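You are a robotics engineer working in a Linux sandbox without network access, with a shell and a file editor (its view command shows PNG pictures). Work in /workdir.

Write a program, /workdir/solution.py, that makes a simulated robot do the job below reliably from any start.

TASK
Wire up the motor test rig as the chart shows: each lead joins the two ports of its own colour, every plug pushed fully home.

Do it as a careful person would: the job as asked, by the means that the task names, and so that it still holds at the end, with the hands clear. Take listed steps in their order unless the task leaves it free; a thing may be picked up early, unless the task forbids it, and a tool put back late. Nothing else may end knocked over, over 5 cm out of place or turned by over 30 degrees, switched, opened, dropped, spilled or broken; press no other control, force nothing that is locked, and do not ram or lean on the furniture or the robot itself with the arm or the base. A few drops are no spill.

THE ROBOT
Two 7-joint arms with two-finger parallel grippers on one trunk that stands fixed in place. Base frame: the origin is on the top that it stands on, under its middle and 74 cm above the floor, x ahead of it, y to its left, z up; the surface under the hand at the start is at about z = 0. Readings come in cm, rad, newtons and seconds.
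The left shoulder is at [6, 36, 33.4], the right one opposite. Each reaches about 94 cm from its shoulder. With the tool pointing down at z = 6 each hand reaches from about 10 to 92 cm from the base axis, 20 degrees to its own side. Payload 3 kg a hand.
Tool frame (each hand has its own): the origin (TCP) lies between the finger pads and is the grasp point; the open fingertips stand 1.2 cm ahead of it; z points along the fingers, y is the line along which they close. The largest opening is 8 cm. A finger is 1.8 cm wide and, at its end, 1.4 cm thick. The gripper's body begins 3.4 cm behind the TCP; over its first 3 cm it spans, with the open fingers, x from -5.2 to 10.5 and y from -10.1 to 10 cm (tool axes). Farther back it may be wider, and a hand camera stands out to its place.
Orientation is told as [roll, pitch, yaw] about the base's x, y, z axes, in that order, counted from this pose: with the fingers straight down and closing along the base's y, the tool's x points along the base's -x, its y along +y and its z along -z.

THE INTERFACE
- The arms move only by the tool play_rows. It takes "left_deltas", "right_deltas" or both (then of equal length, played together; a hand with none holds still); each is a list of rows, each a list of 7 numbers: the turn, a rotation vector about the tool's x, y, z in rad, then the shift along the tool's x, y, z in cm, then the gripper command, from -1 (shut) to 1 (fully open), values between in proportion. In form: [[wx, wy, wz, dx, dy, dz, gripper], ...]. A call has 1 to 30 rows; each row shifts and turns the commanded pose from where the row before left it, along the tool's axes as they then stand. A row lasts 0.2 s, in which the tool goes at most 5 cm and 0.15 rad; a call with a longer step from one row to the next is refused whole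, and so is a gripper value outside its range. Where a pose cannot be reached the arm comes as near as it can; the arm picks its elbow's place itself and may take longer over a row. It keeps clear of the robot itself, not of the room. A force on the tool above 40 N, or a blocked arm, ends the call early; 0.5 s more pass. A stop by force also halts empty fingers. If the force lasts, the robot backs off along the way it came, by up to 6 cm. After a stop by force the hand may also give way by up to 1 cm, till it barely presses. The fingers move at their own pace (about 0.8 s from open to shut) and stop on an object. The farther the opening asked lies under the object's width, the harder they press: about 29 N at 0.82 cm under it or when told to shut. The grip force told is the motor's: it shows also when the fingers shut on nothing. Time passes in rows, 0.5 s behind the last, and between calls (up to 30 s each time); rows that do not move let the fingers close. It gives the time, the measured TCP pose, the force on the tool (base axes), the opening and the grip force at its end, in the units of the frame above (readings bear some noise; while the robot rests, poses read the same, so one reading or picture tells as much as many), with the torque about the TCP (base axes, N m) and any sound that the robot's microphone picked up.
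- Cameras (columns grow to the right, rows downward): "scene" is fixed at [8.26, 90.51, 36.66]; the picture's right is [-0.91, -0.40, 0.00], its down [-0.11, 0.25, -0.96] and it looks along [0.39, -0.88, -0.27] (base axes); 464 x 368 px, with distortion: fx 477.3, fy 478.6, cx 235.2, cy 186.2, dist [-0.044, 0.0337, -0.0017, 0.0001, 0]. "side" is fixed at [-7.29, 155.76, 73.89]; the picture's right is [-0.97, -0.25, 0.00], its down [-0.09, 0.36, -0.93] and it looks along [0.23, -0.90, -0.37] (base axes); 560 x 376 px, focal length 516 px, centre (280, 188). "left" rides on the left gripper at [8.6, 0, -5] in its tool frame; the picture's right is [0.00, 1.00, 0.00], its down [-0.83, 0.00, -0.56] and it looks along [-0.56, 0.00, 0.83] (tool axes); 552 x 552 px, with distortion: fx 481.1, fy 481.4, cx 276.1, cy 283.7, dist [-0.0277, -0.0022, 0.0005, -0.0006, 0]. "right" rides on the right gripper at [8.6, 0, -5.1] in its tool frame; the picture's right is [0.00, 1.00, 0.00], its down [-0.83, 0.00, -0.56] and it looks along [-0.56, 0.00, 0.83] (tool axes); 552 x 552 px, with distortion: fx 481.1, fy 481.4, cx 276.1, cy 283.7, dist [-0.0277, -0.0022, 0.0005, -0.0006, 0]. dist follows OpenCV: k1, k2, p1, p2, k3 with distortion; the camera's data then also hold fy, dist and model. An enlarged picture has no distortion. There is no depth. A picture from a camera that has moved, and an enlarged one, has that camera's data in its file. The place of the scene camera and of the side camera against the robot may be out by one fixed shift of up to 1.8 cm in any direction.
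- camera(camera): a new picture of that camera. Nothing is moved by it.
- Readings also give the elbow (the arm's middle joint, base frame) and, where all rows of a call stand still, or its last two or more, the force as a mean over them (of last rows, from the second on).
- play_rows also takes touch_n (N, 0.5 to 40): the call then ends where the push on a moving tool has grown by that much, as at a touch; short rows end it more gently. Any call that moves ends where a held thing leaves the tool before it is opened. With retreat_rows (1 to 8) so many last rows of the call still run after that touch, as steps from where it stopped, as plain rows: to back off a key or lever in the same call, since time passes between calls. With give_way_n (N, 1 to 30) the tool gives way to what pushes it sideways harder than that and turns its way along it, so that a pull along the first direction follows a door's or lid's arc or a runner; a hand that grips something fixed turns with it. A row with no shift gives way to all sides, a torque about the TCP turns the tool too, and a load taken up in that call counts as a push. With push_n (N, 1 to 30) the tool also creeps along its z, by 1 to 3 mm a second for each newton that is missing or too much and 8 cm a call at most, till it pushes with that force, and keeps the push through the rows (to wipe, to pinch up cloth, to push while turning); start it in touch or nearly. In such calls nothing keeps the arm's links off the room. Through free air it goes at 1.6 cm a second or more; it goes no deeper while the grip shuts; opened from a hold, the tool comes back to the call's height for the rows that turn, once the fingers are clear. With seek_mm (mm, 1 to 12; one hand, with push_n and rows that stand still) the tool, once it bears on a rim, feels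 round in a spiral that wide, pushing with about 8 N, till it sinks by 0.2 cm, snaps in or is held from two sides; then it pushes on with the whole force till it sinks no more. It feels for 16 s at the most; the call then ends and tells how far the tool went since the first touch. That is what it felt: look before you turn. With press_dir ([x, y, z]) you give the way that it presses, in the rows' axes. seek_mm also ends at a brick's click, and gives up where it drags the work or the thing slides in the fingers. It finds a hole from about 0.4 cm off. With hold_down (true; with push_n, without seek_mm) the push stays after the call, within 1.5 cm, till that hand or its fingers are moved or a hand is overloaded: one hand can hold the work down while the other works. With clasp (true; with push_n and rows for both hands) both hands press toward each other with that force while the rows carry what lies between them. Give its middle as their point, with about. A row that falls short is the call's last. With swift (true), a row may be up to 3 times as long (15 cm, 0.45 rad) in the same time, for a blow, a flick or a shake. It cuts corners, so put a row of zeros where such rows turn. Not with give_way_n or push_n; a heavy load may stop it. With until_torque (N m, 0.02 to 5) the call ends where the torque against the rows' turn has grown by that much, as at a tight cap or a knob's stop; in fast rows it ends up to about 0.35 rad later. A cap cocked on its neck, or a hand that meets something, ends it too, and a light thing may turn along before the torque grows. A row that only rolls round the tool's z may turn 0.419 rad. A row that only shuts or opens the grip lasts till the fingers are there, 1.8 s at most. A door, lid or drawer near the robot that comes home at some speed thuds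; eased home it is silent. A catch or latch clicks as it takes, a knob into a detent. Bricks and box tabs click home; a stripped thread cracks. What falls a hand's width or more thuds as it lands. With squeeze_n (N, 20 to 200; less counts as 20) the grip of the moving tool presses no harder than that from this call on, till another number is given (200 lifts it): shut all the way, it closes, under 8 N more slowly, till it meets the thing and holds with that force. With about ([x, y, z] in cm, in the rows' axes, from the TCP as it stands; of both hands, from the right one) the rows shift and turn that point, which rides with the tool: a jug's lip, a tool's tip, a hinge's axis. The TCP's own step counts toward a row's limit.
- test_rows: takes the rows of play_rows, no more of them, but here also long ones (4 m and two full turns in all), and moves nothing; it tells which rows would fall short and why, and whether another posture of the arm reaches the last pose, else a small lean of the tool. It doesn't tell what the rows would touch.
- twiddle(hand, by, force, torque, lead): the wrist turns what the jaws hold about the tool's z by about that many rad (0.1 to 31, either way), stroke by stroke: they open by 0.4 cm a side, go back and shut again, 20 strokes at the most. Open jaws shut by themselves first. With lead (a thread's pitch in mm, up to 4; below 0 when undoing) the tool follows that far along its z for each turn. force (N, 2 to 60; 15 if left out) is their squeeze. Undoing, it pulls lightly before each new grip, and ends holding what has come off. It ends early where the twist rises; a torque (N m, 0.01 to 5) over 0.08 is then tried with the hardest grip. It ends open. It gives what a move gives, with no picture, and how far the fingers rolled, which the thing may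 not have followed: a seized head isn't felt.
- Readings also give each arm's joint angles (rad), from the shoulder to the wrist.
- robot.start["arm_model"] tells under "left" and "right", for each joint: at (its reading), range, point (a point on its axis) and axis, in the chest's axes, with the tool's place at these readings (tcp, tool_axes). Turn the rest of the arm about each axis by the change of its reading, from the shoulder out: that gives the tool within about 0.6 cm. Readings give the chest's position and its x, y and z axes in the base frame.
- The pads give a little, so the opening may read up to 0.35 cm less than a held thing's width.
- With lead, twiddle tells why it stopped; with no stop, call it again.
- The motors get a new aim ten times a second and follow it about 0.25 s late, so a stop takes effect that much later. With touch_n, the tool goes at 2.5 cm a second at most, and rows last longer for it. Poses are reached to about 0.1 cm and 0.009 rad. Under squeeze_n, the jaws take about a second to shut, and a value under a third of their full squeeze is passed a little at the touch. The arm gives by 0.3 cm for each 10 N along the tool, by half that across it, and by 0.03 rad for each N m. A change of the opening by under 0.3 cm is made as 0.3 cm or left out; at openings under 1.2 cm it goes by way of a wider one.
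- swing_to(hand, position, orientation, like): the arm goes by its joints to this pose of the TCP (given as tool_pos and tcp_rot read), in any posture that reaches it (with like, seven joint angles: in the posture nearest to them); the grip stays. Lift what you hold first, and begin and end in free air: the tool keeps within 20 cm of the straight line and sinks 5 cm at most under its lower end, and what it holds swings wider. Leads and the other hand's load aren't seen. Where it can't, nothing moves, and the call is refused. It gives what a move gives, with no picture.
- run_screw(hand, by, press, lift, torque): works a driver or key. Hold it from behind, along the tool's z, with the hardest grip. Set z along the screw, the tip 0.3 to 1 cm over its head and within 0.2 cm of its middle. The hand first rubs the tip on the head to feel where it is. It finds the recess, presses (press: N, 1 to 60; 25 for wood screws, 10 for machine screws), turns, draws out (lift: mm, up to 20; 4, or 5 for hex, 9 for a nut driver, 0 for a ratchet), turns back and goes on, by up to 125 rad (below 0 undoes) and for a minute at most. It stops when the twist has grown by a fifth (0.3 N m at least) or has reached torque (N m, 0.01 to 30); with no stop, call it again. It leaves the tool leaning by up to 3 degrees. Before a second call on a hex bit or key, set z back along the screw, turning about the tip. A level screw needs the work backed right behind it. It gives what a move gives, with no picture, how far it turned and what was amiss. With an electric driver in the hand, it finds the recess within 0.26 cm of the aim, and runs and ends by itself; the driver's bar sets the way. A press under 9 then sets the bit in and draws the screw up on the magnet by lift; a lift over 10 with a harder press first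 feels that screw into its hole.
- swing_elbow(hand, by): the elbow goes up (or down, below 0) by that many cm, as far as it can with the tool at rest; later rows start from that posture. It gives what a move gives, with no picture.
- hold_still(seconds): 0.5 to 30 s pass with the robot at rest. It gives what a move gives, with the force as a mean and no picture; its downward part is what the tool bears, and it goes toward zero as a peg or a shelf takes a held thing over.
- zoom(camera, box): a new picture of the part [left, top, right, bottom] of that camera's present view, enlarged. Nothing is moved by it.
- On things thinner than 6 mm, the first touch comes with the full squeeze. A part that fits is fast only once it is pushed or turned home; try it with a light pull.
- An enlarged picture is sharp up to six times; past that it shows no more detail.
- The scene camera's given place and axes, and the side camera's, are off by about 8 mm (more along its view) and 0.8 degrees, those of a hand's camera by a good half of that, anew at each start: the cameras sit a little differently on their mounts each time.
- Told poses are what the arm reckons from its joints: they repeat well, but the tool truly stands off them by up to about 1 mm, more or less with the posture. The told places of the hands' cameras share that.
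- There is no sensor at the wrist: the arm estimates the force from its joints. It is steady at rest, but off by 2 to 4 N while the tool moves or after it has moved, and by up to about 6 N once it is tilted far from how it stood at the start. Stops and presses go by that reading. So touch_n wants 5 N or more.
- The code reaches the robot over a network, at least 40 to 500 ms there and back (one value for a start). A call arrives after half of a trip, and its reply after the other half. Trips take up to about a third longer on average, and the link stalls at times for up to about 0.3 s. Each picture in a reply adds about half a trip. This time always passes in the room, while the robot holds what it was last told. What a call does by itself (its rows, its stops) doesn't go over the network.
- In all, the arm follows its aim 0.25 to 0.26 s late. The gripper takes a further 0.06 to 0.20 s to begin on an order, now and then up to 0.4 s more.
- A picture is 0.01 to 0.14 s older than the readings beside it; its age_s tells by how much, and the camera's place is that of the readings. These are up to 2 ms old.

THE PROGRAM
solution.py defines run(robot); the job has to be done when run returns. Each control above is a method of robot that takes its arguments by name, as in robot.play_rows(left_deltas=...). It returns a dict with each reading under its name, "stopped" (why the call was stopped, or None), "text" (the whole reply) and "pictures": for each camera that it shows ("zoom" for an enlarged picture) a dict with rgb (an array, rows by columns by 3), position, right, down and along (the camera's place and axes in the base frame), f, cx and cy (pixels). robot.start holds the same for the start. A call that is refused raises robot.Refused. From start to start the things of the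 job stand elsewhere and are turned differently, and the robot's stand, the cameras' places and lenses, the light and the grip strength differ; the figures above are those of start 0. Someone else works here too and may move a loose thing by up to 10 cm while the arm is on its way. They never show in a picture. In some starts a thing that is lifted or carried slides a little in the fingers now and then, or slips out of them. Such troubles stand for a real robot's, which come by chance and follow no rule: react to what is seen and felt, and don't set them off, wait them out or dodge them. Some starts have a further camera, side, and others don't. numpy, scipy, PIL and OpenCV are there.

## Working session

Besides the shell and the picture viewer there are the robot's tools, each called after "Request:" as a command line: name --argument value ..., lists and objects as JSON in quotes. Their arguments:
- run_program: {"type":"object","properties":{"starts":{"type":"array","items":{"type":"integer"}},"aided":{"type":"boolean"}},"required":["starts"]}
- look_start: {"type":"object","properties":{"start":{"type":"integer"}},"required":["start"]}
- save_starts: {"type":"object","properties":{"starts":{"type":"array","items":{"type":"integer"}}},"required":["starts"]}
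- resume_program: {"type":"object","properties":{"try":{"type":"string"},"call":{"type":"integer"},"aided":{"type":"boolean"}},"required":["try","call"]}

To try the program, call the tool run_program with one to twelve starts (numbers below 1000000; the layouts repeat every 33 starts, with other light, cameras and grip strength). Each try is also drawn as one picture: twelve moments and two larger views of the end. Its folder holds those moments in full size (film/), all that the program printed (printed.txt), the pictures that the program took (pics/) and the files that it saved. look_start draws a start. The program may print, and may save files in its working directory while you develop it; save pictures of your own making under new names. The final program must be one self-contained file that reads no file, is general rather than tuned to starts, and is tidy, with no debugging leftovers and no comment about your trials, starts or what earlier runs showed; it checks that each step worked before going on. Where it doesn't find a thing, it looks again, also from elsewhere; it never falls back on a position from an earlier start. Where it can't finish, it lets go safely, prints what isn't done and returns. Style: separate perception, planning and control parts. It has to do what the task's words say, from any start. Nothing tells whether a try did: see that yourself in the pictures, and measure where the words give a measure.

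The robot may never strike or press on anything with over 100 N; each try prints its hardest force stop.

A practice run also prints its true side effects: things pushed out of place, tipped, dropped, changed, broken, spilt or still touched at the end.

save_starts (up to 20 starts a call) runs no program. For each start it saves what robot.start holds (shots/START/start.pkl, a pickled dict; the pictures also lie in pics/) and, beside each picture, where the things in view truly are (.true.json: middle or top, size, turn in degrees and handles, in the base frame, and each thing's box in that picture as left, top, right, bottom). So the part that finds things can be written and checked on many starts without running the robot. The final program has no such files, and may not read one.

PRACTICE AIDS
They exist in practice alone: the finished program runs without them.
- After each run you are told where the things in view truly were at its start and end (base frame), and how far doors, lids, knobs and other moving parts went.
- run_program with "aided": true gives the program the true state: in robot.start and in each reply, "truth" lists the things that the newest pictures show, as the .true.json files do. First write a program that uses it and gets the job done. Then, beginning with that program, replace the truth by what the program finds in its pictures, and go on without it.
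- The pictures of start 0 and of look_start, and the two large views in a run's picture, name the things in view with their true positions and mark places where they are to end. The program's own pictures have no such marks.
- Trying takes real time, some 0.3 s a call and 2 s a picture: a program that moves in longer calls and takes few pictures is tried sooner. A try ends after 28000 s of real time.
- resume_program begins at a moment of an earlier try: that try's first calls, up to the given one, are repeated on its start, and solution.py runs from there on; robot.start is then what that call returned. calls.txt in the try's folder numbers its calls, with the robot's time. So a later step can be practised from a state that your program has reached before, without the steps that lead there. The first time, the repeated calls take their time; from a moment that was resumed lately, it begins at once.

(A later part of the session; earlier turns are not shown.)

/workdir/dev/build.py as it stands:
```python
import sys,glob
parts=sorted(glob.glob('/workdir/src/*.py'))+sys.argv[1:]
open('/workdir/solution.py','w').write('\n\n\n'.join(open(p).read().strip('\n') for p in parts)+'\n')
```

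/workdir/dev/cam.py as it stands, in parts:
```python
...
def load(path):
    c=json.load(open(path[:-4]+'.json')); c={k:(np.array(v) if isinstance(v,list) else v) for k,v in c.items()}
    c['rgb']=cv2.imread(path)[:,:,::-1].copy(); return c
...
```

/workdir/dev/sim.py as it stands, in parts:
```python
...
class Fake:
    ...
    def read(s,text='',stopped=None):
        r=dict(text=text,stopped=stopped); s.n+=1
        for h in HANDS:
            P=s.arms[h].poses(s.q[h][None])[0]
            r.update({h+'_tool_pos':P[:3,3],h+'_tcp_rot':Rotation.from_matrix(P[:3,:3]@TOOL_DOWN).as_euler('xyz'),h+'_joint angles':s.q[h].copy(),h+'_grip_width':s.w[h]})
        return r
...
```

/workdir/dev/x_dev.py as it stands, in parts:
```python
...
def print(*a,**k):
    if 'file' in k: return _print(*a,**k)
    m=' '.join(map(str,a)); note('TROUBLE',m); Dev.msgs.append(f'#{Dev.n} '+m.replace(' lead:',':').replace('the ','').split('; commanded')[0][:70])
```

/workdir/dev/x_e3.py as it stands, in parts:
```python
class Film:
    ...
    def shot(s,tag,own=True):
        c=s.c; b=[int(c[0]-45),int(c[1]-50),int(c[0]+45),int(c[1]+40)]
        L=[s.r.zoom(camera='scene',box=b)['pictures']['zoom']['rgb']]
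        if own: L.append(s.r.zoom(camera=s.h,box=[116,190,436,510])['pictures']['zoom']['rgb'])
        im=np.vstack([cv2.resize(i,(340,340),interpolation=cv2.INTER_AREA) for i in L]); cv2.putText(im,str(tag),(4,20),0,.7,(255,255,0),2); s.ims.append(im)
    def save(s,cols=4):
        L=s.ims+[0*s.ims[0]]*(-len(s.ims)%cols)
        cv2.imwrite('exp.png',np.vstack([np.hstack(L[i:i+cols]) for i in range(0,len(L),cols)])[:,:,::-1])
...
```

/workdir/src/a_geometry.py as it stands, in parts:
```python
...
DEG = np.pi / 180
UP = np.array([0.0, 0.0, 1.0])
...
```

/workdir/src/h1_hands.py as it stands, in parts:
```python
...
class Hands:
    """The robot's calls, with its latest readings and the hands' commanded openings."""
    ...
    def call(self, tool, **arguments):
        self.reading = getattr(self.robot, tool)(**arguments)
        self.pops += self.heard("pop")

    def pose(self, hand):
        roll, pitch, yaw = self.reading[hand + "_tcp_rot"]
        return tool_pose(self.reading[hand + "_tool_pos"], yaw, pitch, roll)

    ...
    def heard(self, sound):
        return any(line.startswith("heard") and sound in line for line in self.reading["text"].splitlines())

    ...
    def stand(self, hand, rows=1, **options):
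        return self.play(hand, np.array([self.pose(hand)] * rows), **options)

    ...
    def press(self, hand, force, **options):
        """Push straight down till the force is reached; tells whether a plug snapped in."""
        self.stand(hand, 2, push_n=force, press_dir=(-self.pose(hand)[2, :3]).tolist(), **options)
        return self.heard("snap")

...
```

Request:
run_program --starts '[0,1,2,3,4,7]' --aided true

```text
start 0: the program ran to its end; ended at 351 s after 249 calls; force stops 1, the hardest at 40 N; side effects: none; picture: runs/043_start0/film.png
truly, at the start (base frame, cm): red lead middle [49.9, 33.1, 0.3]; red plug middle [45.2, 26.7, 0.6], turned 162.0 degrees; red plug middle [49.3, 25.2, 0.6], turned 162.0 degrees; black lead middle [37.0, 29.1, 0.3]; black plug middle [32.7, 22.3, 0.6], turned 165.0 degrees; black plug middle [37.0, 21.1, 0.6], turned 166.0 degrees; blue lead middle [42.1, -22.8, 0.3]; yellow lead middle [35.1, -25.2, 0.3]; yellow plug middle [30.8, -18.5, 0.6], turned -162.0 degrees; yellow plug middle [35.0, -17.2, 0.6], turned -162.0 degrees; orange lead middle [27.0, -19.9, 0.3]; orange plug middle [20.6, -15.2, 0.6], turned -140.0 degrees; orange plug middle [24.0, -12.4, 0.6], turned -140.0 degrees; white lead middle [23.7, 34.5, 0.3]; white plug middle [21.5, 27.1, 0.6], turned -129.0 degrees; white plug middle [25.9, 27.1, 0.6], turned -163.0 degrees
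truly, at the end (base frame, cm): red lead middle [49.9, 33.1, 0.3]; red plug middle [45.2, 26.7, 0.6], turned 162.0 degrees; red plug middle [49.3, 25.2, 0.6], turned 162.0 degrees; black lead middle [37.0, 29.1, 0.3]; black plug middle [32.7, 22.3, 0.6], turned 165.0 degrees; black plug middle [37.0, 21.1, 0.6], turned 166.0 degrees; blue lead middle [42.1, -22.8, 0.3]; blue plug middle [39.4, -15.3, 0.6], turned -174.0 degrees; blue plug middle [43.7, -15.0, 0.6], turned -174.0 degrees; yellow lead middle [35.1, -25.2, 0.3]; yellow plug middle [30.8, -18.5, 0.6], turned -162.0 degrees; yellow plug middle [35.0, -17.2, 0.6], turned -162.0 degrees; orange lead middle [27.0, -19.9, 0.3]; orange plug middle [20.6, -15.2, 0.6], turned -140.0 degrees; orange plug middle [24.0, -12.4, 0.6], turned -140.0 degrees; white lead middle [29.6, 4.7, 4.3]
1 cpu 33 #145 white: left hand did not get there (out of reach) / #162 white: no plug can be taken where it lies / #247 white: no plug can be taken where it lies

start 1: the program ran to its end; ended at 288 s after 195 calls; force stops 0; side effects: none; picture: runs/043_start1/film.png
truly, at the start (base frame, cm): red lead middle [42.9, 31.4, 0.3]; red plug middle [40.0, 24.0, 0.6], turned 177.0 degrees; red plug middle [44.4, 23.6, 0.6], turned 177.0 degrees; black lead middle [33.9, 35.1, 0.3]; black plug middle [31.3, 27.6, 0.6], turned 178.0 degrees; black plug middle [35.7, 27.4, 0.6], turned 179.0 degrees; blue lead middle [46.0, -26.4, 0.3]; blue plug middle [40.6, -20.5, 0.6], turned -151.0 degrees; blue plug middle [44.6, -18.6, 0.6], turned -152.0 degrees; yellow lead middle [34.2, -24.7, 0.3]; yellow plug middle [31.9, -17.0, 0.6], turned -178.0 degrees; yellow plug middle [36.3, -17.0, 0.6], turned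 -178.0 degrees; orange lead middle [13.0, -16.0, 0.3]; orange plug middle [14.7, -8.3, 0.6], turned 153.0 degrees; orange plug middle [18.6, -10.4, 0.6], turned 153.0 degrees; white lead middle [10.3, 18.0, 0.3]
truly, at the end (base frame, cm): red lead middle [42.9, 31.4, 0.3]; red plug middle [40.0, 24.0, 0.6], turned 177.0 degrees; red plug middle [44.4, 23.6, 0.6], turned 177.0 degrees; black lead middle [33.9, 35.1, 0.3]; black plug middle [31.3, 27.6, 0.6], turned 178.0 degrees; black plug middle [35.7, 27.4, 0.6], turned 179.0 degrees; blue lead middle [46.0, -26.4, 0.3]; blue plug middle [40.6, -20.5, 0.6], turned -151.0 degrees; blue plug middle [44.6, -18.6, 0.6], turned -152.0 degrees; yellow lead middle [34.2, -24.6, 0.3]; yellow plug middle [31.9, -17.0, 0.6], turned -177.0 degrees; yellow plug middle [36.3, -17.0, 0.6], turned -178.0 degrees; orange lead middle [13.0, -16.0, 0.3]; orange plug middle [14.7, -8.3, 0.6], turned 153.0 degrees; orange plug middle [18.6, -10.4, 0.6], turned 153.0 degrees; white lead middle [31.4, -31.6, 1.0]
0 cpu 31 #58 white: no plug can be taken where it lies / #166 white: left hand did not get there (out of reach) / #192 white: right hand did not get there (out of reach) / #193 right hand did not get there (out of reach)

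start 2: the program ran to its end; ended at 365 s after 222 calls; force stops 0; side effects: none; picture: runs/043_start2/film.png
truly, at the start (base frame, cm): red lead middle [49.3, 29.7, 0.3]; red plug middle [44.3, 23.5, 0.6], turned 159.0 degrees; red plug middle [48.4, 21.8, 0.6], turned 159.0 degrees; black lead middle [32.0, 28.4, 0.3]; black plug middle [32.6, 20.4, 0.6], turned -158.0 degrees; black plug middle [36.7, 21.9, 0.6], turned -158.0 degrees; blue lead middle [40.9, -22.2, 0.3]; blue plug middle [43.7, -14.7, 0.6], turned 177.0 degrees; yellow lead middle [31.9, -27.1, 0.3]; yellow plug middle [32.7, -19.2, 0.6], turned 160.0 degrees; yellow plug middle [36.8, -20.8, 0.6], turned 160.0 degrees; orange lead middle [8.2, -18.5, 0.3]; orange plug middle [11.0, -11.1, 0.6], turned 145.0 degrees; orange plug middle [14.5, -13.7, 0.6], turned 145.0 degrees; white lead middle [24.3, 33.9, 0.3]; white plug middle [20.3, 27.3, 0.6], turned -144.0 degrees
truly, at the end (base frame, cm): red lead middle [49.3, 29.7, 0.3]; red plug middle [44.3, 23.5, 0.6], turned 159.0 degrees; red plug middle [48.4, 21.8, 0.6], turned 159.0 degrees; black lead middle [32.0, 28.4, 0.3]; black plug middle [32.6, 20.4, 0.6], turned -158.0 degrees; black plug middle [36.7, 21.9, 0.6], turned -158.0 degrees; blue lead middle [40.9, -22.2, 0.3]; blue plug middle [39.3, -14.4, 0.6], turned 178.0 degrees; blue plug middle [43.7, -14.7, 0.6], turned 177.0 degrees; yellow lead middle [31.9, -27.1, 0.3]; yellow plug middle [32.7, -19.2, 0.6], turned 160.0 degrees; yellow plug middle [36.8, -20.8, 0.6], turned 160.0 degrees; orange lead middle [8.2, -18.5, 0.3]; orange plug middle [11.0, -11.1, 0.6], turned 145.0 degrees; orange plug middle [14.5, -13.7, 0.6], turned 145.0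 degrees; white lead middle [28.3, 0.0, 2.8]
1 cpu 31 #99 white: left hand did not get there (out of reach) / #179 white: no plug can be taken where it lies / #221 white: no plug can be taken where it lies

start 3: the program ran to its end; ended at 347 s after 191 calls; force stops 0; side effects: none; picture: runs/043_start3/film.png
truly, at the start (base frame, cm): red lead middle [41.1, 31.3, 0.3]; red plug middle [39.1, 23.6, 0.6], turned -176.0 degrees; red plug middle [43.5, 23.8, 0.6], turned -176.0 degrees; black lead middle [33.2, 30.3, 0.3]; black plug middle [31.4, 22.5, 0.6], turned -175.0 degrees; black plug middle [35.8, 22.8, 0.6], turned -174.0 degrees; blue lead middle [41.5, -28.4, 0.3]; blue plug middle [39.9, -20.6, 0.6], turned 178.0 degrees; blue plug middle [44.3, -20.9, 0.6], turned 177.0 degrees; yellow lead middle [33.5, -26.2, 0.3]; yellow plug middle [31.2, -18.6, 0.6], turned -177.0 degrees; yellow plug middle [35.6, -18.5, 0.6], turned -177.0 degrees; orange lead middle [20.8, -21.4, 0.3]; orange plug middle [21.1, -13.4, 0.6], turned 163.0 degrees; orange plug middle [25.3, -14.8, 0.6], turned 163.0 degrees; white lead middle [25.7, 34.6, 0.3]
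truly, at the end (base frame, cm): red lead middle [41.1, 31.3, 0.3]; red plug middle [39.1, 23.6, 0.6], turned -176.0 degrees; red plug middle [43.5, 23.8, 0.6], turned -176.0 degrees; black lead middle [33.2, 30.3, 0.3]; black plug middle [31.4, 22.5, 0.6], turned -175.0 degrees; black plug middle [35.8, 22.8, 0.6], turned -174.0 degrees; blue lead middle [41.5, -28.4, 0.3]; blue plug middle [39.9, -20.6, 0.6], turned 178.0 degrees; blue plug middle [44.3, -20.9, 0.6], turned 177.0 degrees; yellow lead middle [33.5, -26.2, 0.3]; yellow plug middle [31.2, -18.6, 0.6], turned -177.0 degrees; yellow plug middle [35.6, -18.5, 0.6], turned -177.0 degrees; orange lead middle [20.8, -21.4, 0.3]; orange plug middle [21.1, -13.4, 0.6], turned 163.0 degrees; orange plug middle [25.3, -14.8, 0.6], turned 163.0 degrees; white lead middle [18.6, 15.6, 3.6]
0 cpu 31 #56 white: no plug can be taken where it lies / #123 white: left hand did not get there (out of reach) / #181 white: right hand did not get there (out of reach)

start 4: the program ran to its end; ended at 512 s after 337 calls; force stops 0; side effects: none; picture: runs/043_start4/film.png
truly, at the start (base frame, cm): red lead middle [39.4, 29.4, 0.3]; red plug middle [40.5, 21.6, 0.6], turned -153.0 degrees; red plug middle [44.6, 23.4, 0.6], turned -153.0 degrees; black lead middle [31.4, 32.9, 0.3]; black plug middle [29.5, 25.1, 0.6], turned -176.0 degrees; black plug middle [33.9, 25.3, 0.6], turned -175.0 degrees; blue lead middle [55.3, -20.6, 0.3]; blue plug middle [50.1, -14.4, 0.6], turned -154.0 degrees; blue plug middle [54.1, -12.6, 0.6], turned -154.0 degrees; yellow lead middle [39.1, -27.3, 0.3]; yellow plug middle [33.7, -21.5, 0.6], turned -152.0 degrees; yellow plug middle [37.6, -19.5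, 0.6], turned -152.0 degrees; orange lead middle [22.4, -19.0, 0.3]; orange plug middle [18.3, -12.2, 0.6], turned -163.0 degrees; orange plug middle [22.6, -11.1, 0.6], turned -163.0 degrees; white lead middle [18.7, 20.8, 0.3]
truly, at the end (base frame, cm): red lead middle [39.4, 29.4, 0.3]; red plug middle [40.5, 21.6, 0.6], turned -153.0 degrees; red plug middle [44.6, 23.4, 0.6], turned -153.0 degrees; black lead middle [31.4, 32.9, 0.3]; black plug middle [29.5, 25.1, 0.6], turned -176.0 degrees; black plug middle [33.9, 25.3, 0.6], turned -175.0 degrees; blue lead middle [55.3, -20.6, 0.3]; blue plug middle [50.1, -14.4, 0.6], turned -154.0 degrees; blue plug middle [54.1, -12.6, 0.6], turned -154.0 degrees; yellow lead middle [39.1, -27.3, 0.3]; yellow plug middle [33.7, -21.5, 0.6], turned -152.0 degrees; yellow plug middle [37.6, -19.5, 0.6], turned -152.0 degrees; orange lead middle [22.4, -19.0, 0.3]; orange plug middle [18.3, -12.2, 0.6], turned -163.0 degrees; orange plug middle [22.6, -11.1, 0.6], turned -163.0 degrees; white lead middle [22.9, 5.5, 3.1]
1 cpu 36 #120 white: no plug can be taken where it lies / #206 white: left hand did not get there (out of reach) / #327 white: right hand did not get there (out of reach)

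start 7: the program ran to its end; ended at 472 s after 282 calls; force stops 1, the hardest at 40 N; side effects: none; picture: runs/043_start7/film.png
truly, at the start (base frame, cm): red lead middle [50.6, 29.6, 0.3]; red plug middle [47.3, 22.4, 0.6], turned 174.0 degrees; red plug middle [51.7, 21.8, 0.6], turned 174.0 degrees; black lead middle [37.5, 31.8, 0.3]; black plug middle [34.3, 24.5, 0.6], turned 173.0 degrees; black plug middle [38.6, 23.9, 0.6], turned 174.0 degrees; blue lead middle [45.0, -23.1, 0.3]; blue plug middle [40.0, -16.8, 0.6], turned -155.0 degrees; blue plug middle [44.1, -15.1, 0.6], turned -156.0 degrees; yellow lead middle [33.3, -23.1, 0.3]; yellow plug middle [30.1, -15.8, 0.6], turned -170.0 degrees; yellow plug middle [34.4, -15.2, 0.6], turned -170.0 degrees; orange lead middle [18.4, -15.7, 0.3]; orange plug middle [19.2, -7.8, 0.6], turned 160.0 degrees; orange plug middle [23.3, -9.4, 0.6], turned 160.0 degrees; white lead middle [19.6, 20.2, 0.3]
truly, at the end (base frame, cm): red lead middle [50.6, 29.6, 0.3]; red plug middle [47.3, 22.4, 0.6], turned 174.0 degrees; red plug middle [51.7, 21.8, 0.6], turned 174.0 degrees; black lead middle [37.5, 31.8, 0.3]; black plug middle [34.3, 24.5, 0.6], turned 173.0 degrees; black plug middle [38.6, 23.9, 0.6], turned 174.0 degrees; blue lead middle [45.0, -23.1, 0.3]; blue plug middle [40.0, -16.8, 0.6], turned -155.0 degrees; blue plug middle [44.1, -15.1, 0.6], turned -156.0 degrees; yellow lead middle [33.3, -23.3, 0.3]; yellow plug middle [29.9, -16.2, 0.6], turned -154.0 degrees; yellow plug middle [34.4, -15.2, 0.6], turned -169.0 degrees; orange lead middle [18.4, -15.8, 0.3]; orange plug middle [19.2, -7.8, 0.6], turned 160.0 degrees; orange plug middle [23.8,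 -9.7, 0.6], turned 155.0 degrees; white lead middle [30.2, 1.9, 5.6]
2 cpu 38 #114 white: left hand did not get there (out of reach) / #139 white: right hand did not get there (stopped in row 3 (right hand): fo
```

```bash
cd /workdir && cat dev/sims.txt; for s in 0 1 2 3 4 7; do echo "== $s"; grep -B3 "did not get there" runs/043_start$s/log.txt | cut -c1-150 | head -9; done; grep -h "tap want" runs/043_start[024]/log.txt | cut -c1-100 | head -50
```

```text
0 12 40s wh210 or200 bl210 ye240 bl70 re190 | 
1 12 48s wh210 or190 bl210 ye240 bl80 re190 | white: NG / sd white [21. 17.] / blue: NG / sd blue [ 49. -27.]
2 12 38s wh210 wh150 or210 bl210 ye240 bl70 re190 | white: NG / orange: NG / sd orange [ 22. -11.]
3 12 49s wh210 wh150 or190 bl210 ye250 bl90 re190 | white: NG / sd white [18.  7.] / white: NG / red: NG / sd red [ 37. -26.]
5 12 37s wh200 or280 bl240 ye250 bl180 re160 re90 | red: NG
6 10 44s or190 bl200 ye190 bl50 re40 | white: NG / white: no part of it can be taken / white: NG / white: no part of it can be taken / white: NG / white: no part of it can be taken / orange: NG / sd orange [ 21. -17.] / yellow: there is no way to lay down / sd yellow [ 28. -23.]
12 12 41s wh140 or200 bl210 ye230 bl80 bl80 re220 | blue: NG / sd blue [ 23. -19.] / black: NG
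20 12 52s wh250 wh250 wh250 wh250 or190 bl270 ye260 bl60 re70 | white: NG / white: NG / white: NG / orange: NG / sd orange [ 27. -18.]
== 0
   #143 tap want [-0.21  0.05] got [-0.2   0.01  0.34] tw 0 F [-0.  0.  5.] 
   #144 t196 play l [27.77  3.63  4.84] [   0   -6 -133] w 1.13 F [-0.  8. 25.] {'push_n': 30}  
   #145 t198 play l [27.63  3.53  7.72] [   0   -7 -134] w 1.1 F [ 0. -1. -1.]   
TROUBLE white lead: the left hand did not get there (out of reach)
== 1
   #164 tap want [0.03 0.03] got [-0.03  0.02  0.17] tw 0 F [-1.  1.  3.] 
   #165 t236 play l [27.83  4.    4.84] [   0   -8 -121] w 1.08 F [-3.  6. 21.] {'push_n': 30}  
   #166 t237 play l [27.76  3.9   7.75] [   0   -8 -121] w 1.07 F [-1.  0. -0.]   
TROUBLE white lead: the left hand did not get there (out of reach)
--
   fit 15 near white [ 29.11 -28.98   0.6 ] slope 0 moved [-0.   -0.04  0.27] [-0.01 -0.01] roll 0 fit [0.56]
   #191 t281 play r [ 27.83 -29.62   2.28] [ 0  1 28] w 1.95 F [0. 0. 2.]   
   #192 t282 play r [ 27.93 -29.79   1.96] [ 0  0 28] w 1.87 F [ 3. -2. 32.]   
TROUBLE white lead: the right hand did not get there (out of reach)
== 2
   #97 tap want [-0.04  0.01] got [0.01 0.05 0.3 ] tw 0 F [-3.  1.  5.] 
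   #98 t157 play l [27.64  3.82  4.9 ] [   0   -6 -114] w 1.05 F [-2.  4. 25.] {'push_n': 30}  
   #99 t159 play l [27.5   3.74  7.61] [   0   -6 -114] w 1.04 F [-0. -1. -1.]   
TROUBLE white lead: the left hand did not get there (out of reach)
== 3
   #121 tap want [-0.05  0.02] got [-0.08 -0.    0.21] tw 0 F [-2.  1.  6.] 
   #122 t218 play l [27.52  3.32  5.12] [   0   -2 -153] w 1.03 F [-3.  3. 24.] {'push_n': 30}  
   #123 t220 play l [27.49  3.4   7.82] [   0   -2 -153] w 1.03 F [0. 1. 0.]   
TROUBLE white lead: the left hand did not get there (out of reach)
--
   #179 tap want [-0.06  0.16] got [-0.07  0.25  0.19] tw 0 F [-1. -2.  9.] 
   #180 t321 play r [26.89  3.7   5.18] [  0  -8 -36] w 1.04 F [-6. -4. 26.] {'push_n': 30}  
   #181 t323 play r [26.99  3.49  7.8 ] [  0  -9 -36] w 1.03 F [0. 0. 0.]   
TROUBLE white lead: the right hand did not get there (out of reach)
== 4
   #204 tap want [-0.06 -0.03] got [-0.1  -0.06  0.37] tw 0 F [ 0. -0.  6.] 
   #205 t328 play l [32.95  3.52  5.21] [   0    1 -100] w 1.06 F [-2.  1. 20.] {'push_n': 30}  
   #206 t329 play l [32.95  3.7   7.92] [   0    1 -100] w 1.06 F [ 1.  1. -0.]   
TROUBLE white lead: the left hand did not get there (out of reach)
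--
   #325 tap want [-0.03  0.05] got [-0.09  0.01  0.43] tw 0 F [-2. -0.  6.] 
   #326 t493 play r [33.02  3.6   5.76] [ 0 -6 16] w 1.04 F [-0. -4. 27.] {'push_n': 30}  
   #327 t494 play r [32.84  3.54  8.19] [ 0 -6 16] w 1.04 F [-1.  1. -2.]   
TROUBLE white lead: the right hand did not get there (out of reach)
== 7
   #112 tap want [0.   0.04] got [-0.08  0.04  0.23] tw 0 F [0. 0. 7.] 
   #113 t184 play l [27.43  3.61  5.48] [  0  -6 -92] w 1.07 F [-3. -2. 30.] {'push_n': 30}  
   #114 t185 play l [27.43  3.86  8.13] [  0  -6 -91] w 1.07 F [0. 1. 0.]   
TROUBLE white lead: the left hand did not get there (out of reach)
--
   fit 10 near white [ 32.98 -28.68   1.  ] slope -29 moved [0.   0.1  0.11] [-0.02  0.04] roll 0 fit [0.44]
   #138 t234 play r [ 33.09 -30.47   2.27] [  0 -17  96] w 1.96 F [ 0. -2.  1.]   
   #139 t236 play r [ 33.17 -30.28   1.43] [  0 -17  96] w 1.96 F [-1. -1.  2.]  the force on the tool passed its limit at 40 N (the readings are from
TROUBLE white lead: the right hand did not get there (stopped in row 3 (right hand): the force on the tool passed its limit at 40 N (the readings are 
   #97 tap want [ 0.04 -0.57] got [ 0.03 -0.57 -0.21] tw 0 F [ 1. -0.  2.] 
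   #99 tap want [0.04 0.03] got [0.05 0.08 0.07] tw 0 F [ 1. -1.  3.] 
   #101 tap want [ 0.04 -0.05] got [ 0.03 -0.04  0.11] tw 0 F [ 1. -0.  3.] 
   #103 tap want [-0.08  0.03] got [-0.13  0.01  0.21] tw 0 F [1. 0. 3.] 
   #105 tap want [0.16 0.03] got [0.17 0.04 0.13] tw 0 F [ 0. -0.  1.] 
   #107 tap want [-0.04  0.11] got [0.03 0.09 0.05] tw 0 F [1. 0. 2.] 
   #109 tap want [0.12 0.15] got [0.06 0.24 0.25] tw 0 F [0. 2. 7.] 
   #127 tap want [-0.09  0.61] got [-0.12  0.61 -0.15] tw 0 F [0. 0. 2.] 
   #129 tap want [-0.09  0.01] got [-0.08  0.04  0.01] tw 0 F [0. 1. 3.] 
   #131 tap want [-0.09 -0.07] got [-0.1  -0.09  0.15] tw 0 F [1. 0. 2.] 
   #133 tap want [-0.21  0.01] got [-0.26 -0.04 -0.01] tw 0 F [1. 1. 4.] 
   #135 tap want [0.03 0.01] got [0.07 0.03 0.14] tw 0 F [1. 1. 8.] 
   #137 tap want [-0.13  0.13] got [-0.13  0.12  0.12] tw 0 F [ 0. -1.  3.] 
   #139 tap want [-0.01  0.13] got [-0.04  0.2   0.16] tw 0 F [-1. -0.  5.] 
   #141 tap want [ 0.03 -0.07] got [ 0.03 -0.11  0.15] tw 0 F [-1.  2.  9.] 
   #143 tap want [-0.21  0.05] got [-0.2   0.01  0.34] tw 0 F [-0.  0.  5.] 
   #222 tap want [ 0.02 -0.54] got [-0.   -0.56 -0.17] tw 0 F [ 1. -1.  3.] 
   #224 tap want [0.02 0.06] got [ 0.01  0.   -0.01] tw 0 F [1. 1. 3.] 
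   #226 tap want [0.02 0.14] got [0.   0.2  0.14] tw 0 F [-1. -0.  3.] 
   #228 tap want [0.1  0.06] got [0.13 0.01 0.04] tw 0 F [-0.  1.  6.] 
   #230 tap want [-0.06  0.1 ] got [-0.05  0.07  0.09] tw 0 F [ 0.  3. 10.] 
   #232 tap want [0.1  0.14] got [0.1  0.17 0.23] tw 0 F [-2. -0.  6.] 
   #95 tap want [-0.04 -0.59] got [-0.09 -0.58 -0.31] tw 0 F [-2.  0. 13.] 
   #97 tap want [-0.04  0.01] got [0.01 0.05 0.3 ] tw 0 F [-3.  1.  5.] 
   #154 tap want [-0.01  0.63] got [-0.06  0.66 -0.1 ] tw 0 F [0. 0. 2.] 
   #156 tap want [-0.01  0.03] got [-0.03 -0.03  0.09] tw 0 F [-2.  0.  8.] 
   #158 tap want [-0.01  0.11] got [-0.03  0.19  0.23] tw 0 F [ 1. -2.  8.] 
   #203 tap want [-0.02  0.62] got [-0.06  0.63 -0.07] tw 0 F [-3. -2.  8.] 
   #205 tap want [-0.02  0.02] got [0.01 0.07 0.18] tw 0 F [-0.  1.  6.] 
   #94 tap want [0.03 0.57] got [ 0.08  0.55 -0.21] tw 0 F [ 1.  3. 12.] 
   #96 tap want [ 0.03 -0.03] got [ 0.   -0.05  0.15] tw 0 F [ 0.  2. 13.] 
   #98 tap want [0.07 0.05] got [0.06 0.08 0.02] tw 0 F [-2.  3. 16.] 
   #100 tap want [ 0.11 -0.07] got [ 0.13 -0.07  0.05] tw 0 F [-1.  1. 11.] 
   #102 tap want [ 0.03 -0.15] got [-0.15 -0.19  0.43] tw 0 F [ 3. -1.  7.] 
   #147 tap want [-0.04 -0.59] got [-0.04 -0.55 -0.14] tw 0 F [-2. -1. 10.] 
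   #149 tap want [-0.04  0.01] got [-0.02 -0.01  0.27] tw 0 F [-0.  1.  8.] 
   #202 tap want [-0.06  0.57] got [-0.03  0.6  -0.15] tw 0 F [-1.  2.  7.] 
   #204 tap want [-0.06 -0.03] got [-0.1  -0.06  0.37] tw 0 F [ 0. -0.  6.] 
   #259 tap want [0.03 0.64] got [ 0.06  0.68 -0.07] tw 0 F [-3.  2.  4.] 
   #261 tap want [0.03 0.04] got [0.12 0.1  0.04] tw 0 F [-0.  1.  9.] 
   #263 tap want [0.03 0.  ] got [-0.02 -0.05  0.04] tw 0 F [-2. -1. 10.] 
   #265 tap want [-0.01  0.12] got [-0.07  0.13  0.04] tw 0 F [-2. -0.  9.] 
   #267 tap want [ 0.11 -0.04] got [ 0.16 -0.09  0.06] tw 0 F [-2. -3. 10.] 
   #269 tap want [0.03 0.04] got [0.01 0.01 0.07] tw 0 F [-2. -1. 10.] 
   #271 tap want [-0.09  0.04] got [-0.07  0.08  0.09] tw 0 F [-2. -2. 10.] 
   #273 tap want [0.03 0.16] got [0.   0.21 0.07] tw 0 F [-1. -1. 10.] 
   #275 tap want [0.15 0.  ] got [ 0.17 -0.04  0.06] tw 0 F [-1. -2. 11.] 
   #277 tap want [ 0.03 -0.12] got [ 0.06 -0.08  0.08] tw 0 F [-1. -2. 14.] 
   #279 tap want [-0.13 -0.04] got [-0.15 -0.05  0.09] tw 0 F [-2. -1. 10.] 
   #281 tap want [0.11 0.2 ] got [0.14 0.12 0.09] tw 0 F [-4. -1. 10.] 
```

```bash
cd /workdir && grep -h -E "fit [0-9]+ (hold|over|blade)" runs/043_start[0247]/log.txt | cut -c4-150 | head -44; python3 - <<'EOF'
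import pickle
F=pickle.load(open('/workdir/runs/043_start2/fits.pkl','rb'))
print([t for t in F[3]['views'][0]['truth'] if 'white' in t['name']])
EOF
```

```text
fit 2 over white [27.88 24.62 24.46] slope -35 moved [ 0.01 -0.    0.03] [-0.04 -0.  ] roll 0 fit 0.58
fit 3 hold white [27.92 24.64 24.36] slope -32 moved [-0.05 -0.04 -0.03] [0.04 0.04] roll 0 fit 0.45
fit 4 blade white [27.89 24.57 24.39] slope -32 moved [0.06 0.01 0.04] [0. 0.] roll -3 fit 0.47
fit 5 blade white [27.21  3.29  6.7 ] slope -90 moved [0.04 0.05 0.05] [-0. -0.] roll 0 fit 0.41
fit 6 hold white [27.4   3.33  6.75] slope -86 moved [ 0.01 -0.01 -0.25] [0.04 0.05] roll 0 fit 0.68
fit 7 blade white [27.43  3.4   6.8 ] slope -86 moved [-0.07 -0.02 -0.06] [0. 0.] roll 3 fit 0.47
fit 8 blade white [27.2   3.29  6.71] slope -90 moved [-0.02  0.02 -0.  ] [-0. -0.] roll 2 fit 0.32
fit 13 over white [ 33.39 -20.19  25.23] slope -38 moved [-0.23 -0.04 -0.02] [-0.  0.] roll 0 fit 0.83
fit 14 hold white [ 33.4  -20.05  25.39] slope -33 moved [-0.05  0.07 -0.19] [0.05 0.08] roll 0 fit 0.61
fit 15 blade white [ 33.4  -20.02  25.38] slope -33 moved [-0.03 -0.01 -0.02] [-0. -0.] roll -4 fit 0.4
fit 16 blade white [27.1   3.28  6.73] slope -90 moved [0.03 0.06 0.05] [-0. -0.] roll -3 fit 0.26
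fit 2 over white [31.36 24.68 25.68] slope -17 moved [ 0.04 -0.    0.04] [0.09 0.  ] roll 0 fit 0.42
fit 3 hold white [31.51 24.92 25.7 ] slope -27 moved [ 0.01 -0.04 -0.27] [-0.08 -0.05] roll 0 fit 0.56
fit 4 blade white [31.54 24.93 25.77] slope -27 moved [ 0.05  0.01 -0.04] [-0. -0.] roll 6 fit 0.37
fit 5 blade white [27.52  3.23  6.7 ] slope -90 moved [ 0.01 -0.09  0.02] [-0. -0.] roll 0 fit 0.36
fit 8 over white [ 26.67 -20.18  27.55] slope -33 moved [-0.1   0.03 -0.02] [0.03 0.  ] roll 0 fit 0.69
fit 9 hold white [ 26.66 -20.15  27.45] slope -33 moved [-0.06  0.07  0.04] [ 0. -0.] roll 0 fit 0.66
fit 10 blade white [ 26.67 -20.21  27.43] slope -33 moved [-0.05  0.02 -0.03] [-0.  0.] roll 3 fit 0.45
fit 11 blade white [27.35  3.3   6.78] slope -90 moved [-0.04 -0.07  0.03] [-0.  0.] roll 2 fit 0.21
fit 14 blade white [27.44  3.3   6.75] slope -90 moved [-0.01  0.03 -0.01] [-0.  0.] roll 0 fit 0.34
fit 2 over white [35.91 25.03 27.53] slope -30 moved [-0.02 -0.01 -0.13] [-0.03 -0.  ] roll 0 fit 0.63
fit 3 hold white [35.93 24.94 27.57] slope -29 moved [ 0.09 -0.05  0.08] [0.01 0.02] roll 0 fit 0.8
fit 4 blade white [35.93 24.94 27.57] slope -29 moved [0. 0. 0.] [-0.  0.] roll 7 fit 0.39
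fit 5 blade white [27.23  3.29  6.71] slope -90 moved [ 0.06 -0.08 -0.  ] [ 0. -0.] roll 10 fit 0.23
fit 8 blade white [27.25  3.46  6.83] slope -90 moved [-0.07  0.14 -0.1 ] [ 0. -0.] roll -6 fit 0.39
fit 11 over white [26.23  7.13 14.35] slope -32 moved [ 0.06 -0.02 -0.01] [-0.04  0.  ] roll 0 fit 0.71
fit 12 hold white [26.28  7.09 14.3 ] slope -33 moved [-0.06 -0.08 -0.07] [-0.01  0.  ] roll 0 fit 0.68
fit 13 blade white [26.27  7.   14.34] slope -33 moved [ 0.06 -0.07  0.03] [0. 0.] roll 16 fit 0.39
fit 14 blade white [32.77  3.51  7.38] slope -90 moved [-0.03 -0.12 -0.02] [-0.  0.] roll -12 fit 0.3
fit 17 over white [33.45  3.55 10.1 ] slope -18 moved [-0.   -0.01 -0.04] [0.02 0.03] roll 0 fit 0.76
fit 18 hold white [33.48  3.54 10.01] slope -19 moved [-0.08 -0.01 -0.01] [-0.03 -0.02] roll 0 fit 0.6
fit 19 blade white [33.5   3.53 10.01] slope -19 moved [-0.    0.02 -0.01] [ 0. -0.] roll -9 fit 0.5
fit 20 blade white [32.85  3.65  7.34] slope -90 moved [ 0.05  0.03 -0.04] [-0. -0.] roll -2 fit 0.29
fit 21 hold white [33.07  3.63  7.74] slope -86 moved [-0.02 -0.07  0.05] [-0.05 -0.06] roll 0 fit 0.66
fit 22 blade white [32.97  3.54  7.64] slope -86 moved [-0.09 -0.09  0.11] [-0. -0.] roll -15 fit 0.29
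fit 23 blade white [32.74  3.59  6.99] slope -90 moved [-0.09 -0.15  0.15] [0. 0.] roll -18 fit 0.27
fit 2 over white [32.79 23.34 27.16] slope -24 moved [-0.02  0.    0.  ] [ 0.07 -0.01] roll 0 fit 0.65
fit 3 hold white [33.   23.56 27.15] slope -29 moved [-0.12 -0.08 -0.17] [-0.09  0.  ] roll 0 fit 0.52
fit 4 blade white [32.93 23.57 27.13] slope -29 moved [-0.01  0.07  0.01] [0. 0.] roll -3 fit 0.4
fit 5 blade white [27.57  3.32  6.75] slope -90 moved [-0.04 -0.07  0.03] [0. 0.] roll 0 fit 0.28
fit 6 hold white [27.41  3.33  6.49] slope -89 moved [-0.02 -0.03  0.05] [-0.01  0.  ] roll 0 fit 0.52
fit 7 blade white [27.43  3.33  6.49] slope -89 moved [ 0.   -0.02 -0.  ] [-0. -0.] roll 0 fit 0.38
fit 8 blade white [27.6   3.41  6.87] slope -90 moved [ 0.02 -0.1  -0.01] [-0. -0.] roll 2 fit 0.39
fit 14 over white [ 33.11 -23.51  26.61] slope -26 moved [ 0.14 -0.08  0.06] [0.01 0.01] roll 0 fit 0.65
[{'name': 'white lead', 'centre': [34.8, 30.1, 18.2], 'corners': [[32.4, 26.3, 26.4], [32.4, 26.3, 26.4], [36.6, 30.2, 17.7], [33.4, 32.1, 7.8]], 'top_z': 26.7}]
```

```bash
cd /workdir && python3 - <<'EOF'
s=open('dev/x_e3.py').read(); film=s[:s.index('def run')]
open('dev/x_film.py','w').write(film.replace('45','25').replace('-50','-28').replace('+40','+22').replace('[116,190,436,510]','[176,290,376,490]'))
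EOF
cat > dev/x_e5.py <<'EOF'
def run(robot):
    H=Hands(robot); h='left'; H.opening[h]=0
    F=Film(robot,H,h,H.pose(h)[:3,3]-2*UP)
    def say(tag):
        r=H.reading; print(tag,np.round(H.pose(h)[:3,3],2),np.round(np.array(r[h+'_tcp_rot'])/DEG,1),np.round(r[h+'_ft_force']),np.round(r[h+'_moment'],2),H.heard('snap'),r['t']); F.shot(tag)
    say('tap'); d=(-H.pose(h)[2,:3]).tolist()
    H.stand(h,10,push_n=10,press_dir=d); say('10')
    H.stand(h,10,push_n=20,press_dir=d); say('20')
    H.stand(h,10,push_n=30,press_dir=d); say('30')
    H.press(h,30,seek_mm=1); say('seek'); print(H.reading['text'][:700])
    F.save(5)
EOF
python3 dev/build.py dev/x_film.py dev/x_e5.py; sed -n 95,99p runs/043_start2/calls.txt | cut -c1-150
```

```text
95 153.7 s play_rows
96 155.2 s play_rows
97 156.3 s play_rows
98 157.4 s play_rows
99 159.0 s play_rows
```

Request:
resume_program --try "043_start2" --call 97

```text
start 2: the program ran to its end; ended at 185 s after 15 calls; force stops 0; side effects: white lead b is still touched; picture: runs/044_start2/film.png
truly, at the start (base frame, cm): red lead middle [49.3, 29.7, 0.3]; red plug middle [44.3, 23.5, 0.6], turned 159.0 degrees; red plug middle [48.4, 21.8, 0.6], turned 159.0 degrees; black lead middle [32.0, 28.4, 0.3]; black plug middle [32.6, 20.4, 0.6], turned -158.0 degrees; black plug middle [36.7, 21.9, 0.6], turned -158.0 degrees; blue lead middle [40.9, -22.2, 0.3]; blue plug middle [43.7, -14.7, 0.6], turned 177.0 degrees; yellow lead middle [31.9, -27.1, 0.3]; yellow plug middle [32.7, -19.2, 0.6], turned 160.0 degrees; yellow plug middle [36.8, -20.8, 0.6], turned 160.0 degrees; orange lead middle [8.2, -18.5, 0.3]; orange plug middle [11.0, -11.1, 0.6], turned 145.0 degrees; orange plug middle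 [14.5, -13.7, 0.6], turned 145.0 degrees; white lead middle [24.3, 33.9, 0.3]; white plug middle [20.3, 27.3, 0.6], turned -144.0 degrees
truly, at the end (base frame, cm): red lead middle [49.3, 29.7, 0.3]; red plug middle [44.3, 23.5, 0.6], turned 159.0 degrees; red plug middle [48.4, 21.8, 0.6], turned 159.0 degrees; black lead middle [32.0, 28.4, 0.3]; black plug middle [32.6, 20.4, 0.6], turned -158.0 degrees; black plug middle [36.7, 21.9, 0.6], turned -158.0 degrees; blue lead middle [40.9, -22.2, 0.3]; blue plug middle [39.3, -14.4, 0.6], turned 178.0 degrees; blue plug middle [43.7, -14.7, 0.6], turned 177.0 degrees; yellow lead middle [31.9, -27.1, 0.3]; yellow plug middle [32.7, -19.2, 0.6], turned 160.0 degrees; yellow plug middle [36.8, -20.8, 0.6], turned 160.0 degrees; orange lead middle [8.2, -18.5, 0.3]; orange plug middle [11.0, -11.1, 0.6], turned 145.0 degrees; orange plug middle [14.5, -13.7, 0.6], turned 145.0 degrees; white lead middle [28.3, 8.0, 3.2]
tap [27.62  3.78  5.16] [   0.    -5.6 -114. ] [-3.  1.  5.] [0.02 0.05 0.02] False 156.3
10 [27.62  3.79  4.99] [   0.    -5.7 -114.1] [-2.  1. 10.] [0.05 0.06 0.02] False 159.9
20 [27.62  3.82  4.91] [   0.2   -5.7 -114.1] [-2.  3. 20.] [ 0.07 -0.04  0.01] False 163.2
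30 [27.62  3.81  4.85] [   0.2   -5.8 -114. ] [-4.  4. 30.] [0.1  0.06 0.05] False 166.5
seek [27.62  3.8   4.85] [  -0.2   -5.5 -113. ] [-4.  4. 10.] [ 0.25  0.12 -0.23] False 184.0
t: 184.0
left_tool_pos: [27.62, 3.8, 4.85]
left_tcp_rot: [-0.003, -0.096, -1.972]
left_ft_force: [-4.5, 4.0, 10.3]
left_mean force: [-3.46, 0.21, 8.65]
left_moment: [0.25, 0.12, -0.23]
left_grip_width: 1.04
left_grasp_force: 31.0
left_joint angles: [1.262, 0.26, -0.162, 2.707, 0.78, 0.166, -1.635]
left_elbow: [12.11, 21.2, 61.82]
right_tool_pos: [36.98, -36.98, 44.02]
right_tcp_rot: [0.0, -0.002, 1.572]
right_ft_force: [1.0, 0.8, 0.6]
right_mean force: [0.96, 0.8, 0.48]
right_moment: [-0.01, 0.13, -0.15]
right_grip_width: 2.96
right_grasp_force: 0.1
right_joint angles: [-0.017, -0.801, -0.012, 2.496, -0.007, 1.445, -1.597]
right_elbow: [-10.91, -35.8, 61.3]
left joints allow a turn about the
```

View /workdir/runs/044_start2/exp.png

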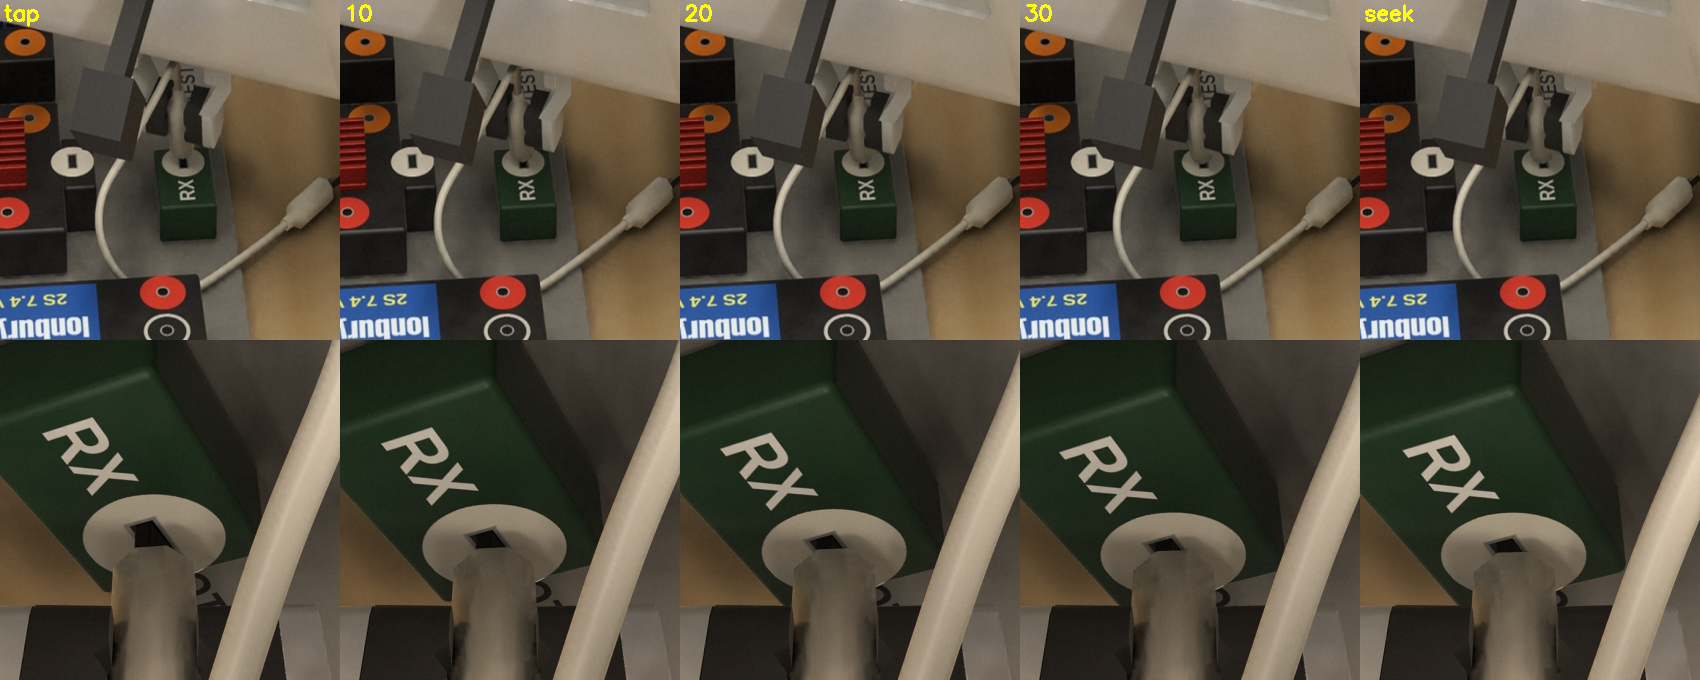

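```bash
cd /workdir && cat > dev/x_e5.py <<'EOF'
def run(robot):
    H=Hands(robot); h='left'; H.opening[h]=0
    def say(tag):
        r=H.reading; print(tag,np.round(H.pose(h)[:3,3],2),np.round(np.array(r[h+'_tcp_rot'])/DEG,1),np.round(r[h+'_ft_force']),np.round(r[h+'_moment'],2),H.heard('snap'),r['stopped'] or '')
    d=(-H.pose(h)[2,:3]).tolist()
    H.stand(h,10,push_n=20,press_dir=d); say('20')
    for ax,a in (('y',3),('y',-6),('y',3),('x',3),('x',-6),('x',3),('z',4),('z',-8),('z',4),('y',7),('y',-14),('y',7)):
        w=np.zeros(3); w['xyz'.index(ax)]=a*DEG/5
        H.call('play_rows',left_deltas=[[*w,0,0,0,-1]]*5+[[0,0,0,0,0,0,-1]]*2,push_n=20,about=[0,0,3.0]); say(ax+str(a))
        if H.heard('snap'): break
EOF
python3 dev/build.py dev/x_film.py dev/x_e5.py
```

```text
(no output)
```

Request:
resume_program --try "043_start2" --call 97

```text
start 2: the program ran to its end; ended at 180 s after 11 calls; force stops 0; side effects: white lead b is still touched; picture: runs/045_start2/film.png
truly, at the start (base frame, cm): red lead middle [49.3, 29.7, 0.3]; red plug middle [44.3, 23.5, 0.6], turned 159.0 degrees; red plug middle [48.4, 21.8, 0.6], turned 159.0 degrees; black lead middle [32.0, 28.4, 0.3]; black plug middle [32.6, 20.4, 0.6], turned -158.0 degrees; black plug middle [36.7, 21.9, 0.6], turned -158.0 degrees; blue lead middle [40.9, -22.2, 0.3]; blue plug middle [43.7, -14.7, 0.6], turned 177.0 degrees; yellow lead middle [31.9, -27.1, 0.3]; yellow plug middle [32.7, -19.2, 0.6], turned 160.0 degrees; yellow plug middle [36.8, -20.8, 0.6], turned 160.0 degrees; orange lead middle [8.2, -18.5, 0.3]; orange plug middle [11.0, -11.1, 0.6], turned 145.0 degrees; orange plug middle [14.5, -13.7, 0.6], turned 145.0 degrees; white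 lead middle [24.3, 33.9, 0.3]; white plug middle [20.3, 27.3, 0.6], turned -144.0 degrees
truly, at the end (base frame, cm): red lead middle [49.3, 29.7, 0.3]; red plug middle [44.3, 23.5, 0.6], turned 159.0 degrees; red plug middle [48.4, 21.8, 0.6], turned 159.0 degrees; black lead middle [32.0, 28.4, 0.3]; black plug middle [32.6, 20.4, 0.6], turned -158.0 degrees; black plug middle [36.7, 21.9, 0.6], turned -158.0 degrees; blue lead middle [40.9, -22.2, 0.3]; blue plug middle [39.3, -14.4, 0.6], turned 178.0 degrees; blue plug middle [43.7, -14.7, 0.6], turned 177.0 degrees; yellow lead middle [31.9, -27.1, 0.3]; yellow plug middle [32.7, -19.2, 0.6], turned 160.0 degrees; yellow plug middle [36.8, -20.8, 0.6], turned 160.0 degrees; orange lead middle [8.2, -18.5, 0.3]; orange plug middle [11.0, -11.1, 0.6], turned 145.0 degrees; orange plug middle [14.5, -13.7, 0.6], turned 145.0 degrees; white lead middle [28.2, 7.6, 3.4]
20 [27.64  3.81  4.93] [   0.2   -5.7 -114.1] [-2.  2. 20.] [ 0.11 -0.01 -0.04] False 
y3 [27.58  3.67  4.87] [-1.000e-01 -2.900e+00 -1.138e+02] [-2.  4. 18.] [0.08 0.03 0.  ] False 
y-6 [27.66  3.81  4.79] [   0.    -8.7 -114. ] [-5.  0. 20.] [0.14 0.15 0.04] False 
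y3 [27.61  3.71  4.8 ] [-1.000e-01 -5.700e+00 -1.138e+02] [-6.  2. 19.] [ 0.19  0.09 -0.08] False 
x3 [27.73  3.68  4.75] [  -3.    -5.7 -113.9] [-6.  3. 19.] [ 0.28 -0.07 -0.05] False 
x-6 [27.49  3.76  4.75] [   2.9   -5.8 -114. ] [-6. -0. 24.] [ 0.26  0.2  -0.06] False 
x3 [27.6   3.69  4.71] [ 1.000e-01 -5.700e+00 -1.138e+02] [-5. -1. 19.] [ 0.18  0.12 -0.05] False 
z4 [27.58  3.66  4.68] [   0.6   -5.7 -117.5] [-6. -1. 22.] [0.27 0.13 0.16] False 
z-8 [27.57  3.7   4.62] [  -0.2   -5.7 -110.2] [-6. -1. 20.] [ 0.25 -0.07 -0.18] False 
z4 [27.57  3.67  4.58] [   0.2   -5.9 -113.9] [-4. -0. 22.] [0.26 0.27 0.  ] False 
y7 [27.42  3.36  4.32] [   0.2    1.4 -113.8] [-3.  3. 20.] [0.1  0.07 0.08] True
```

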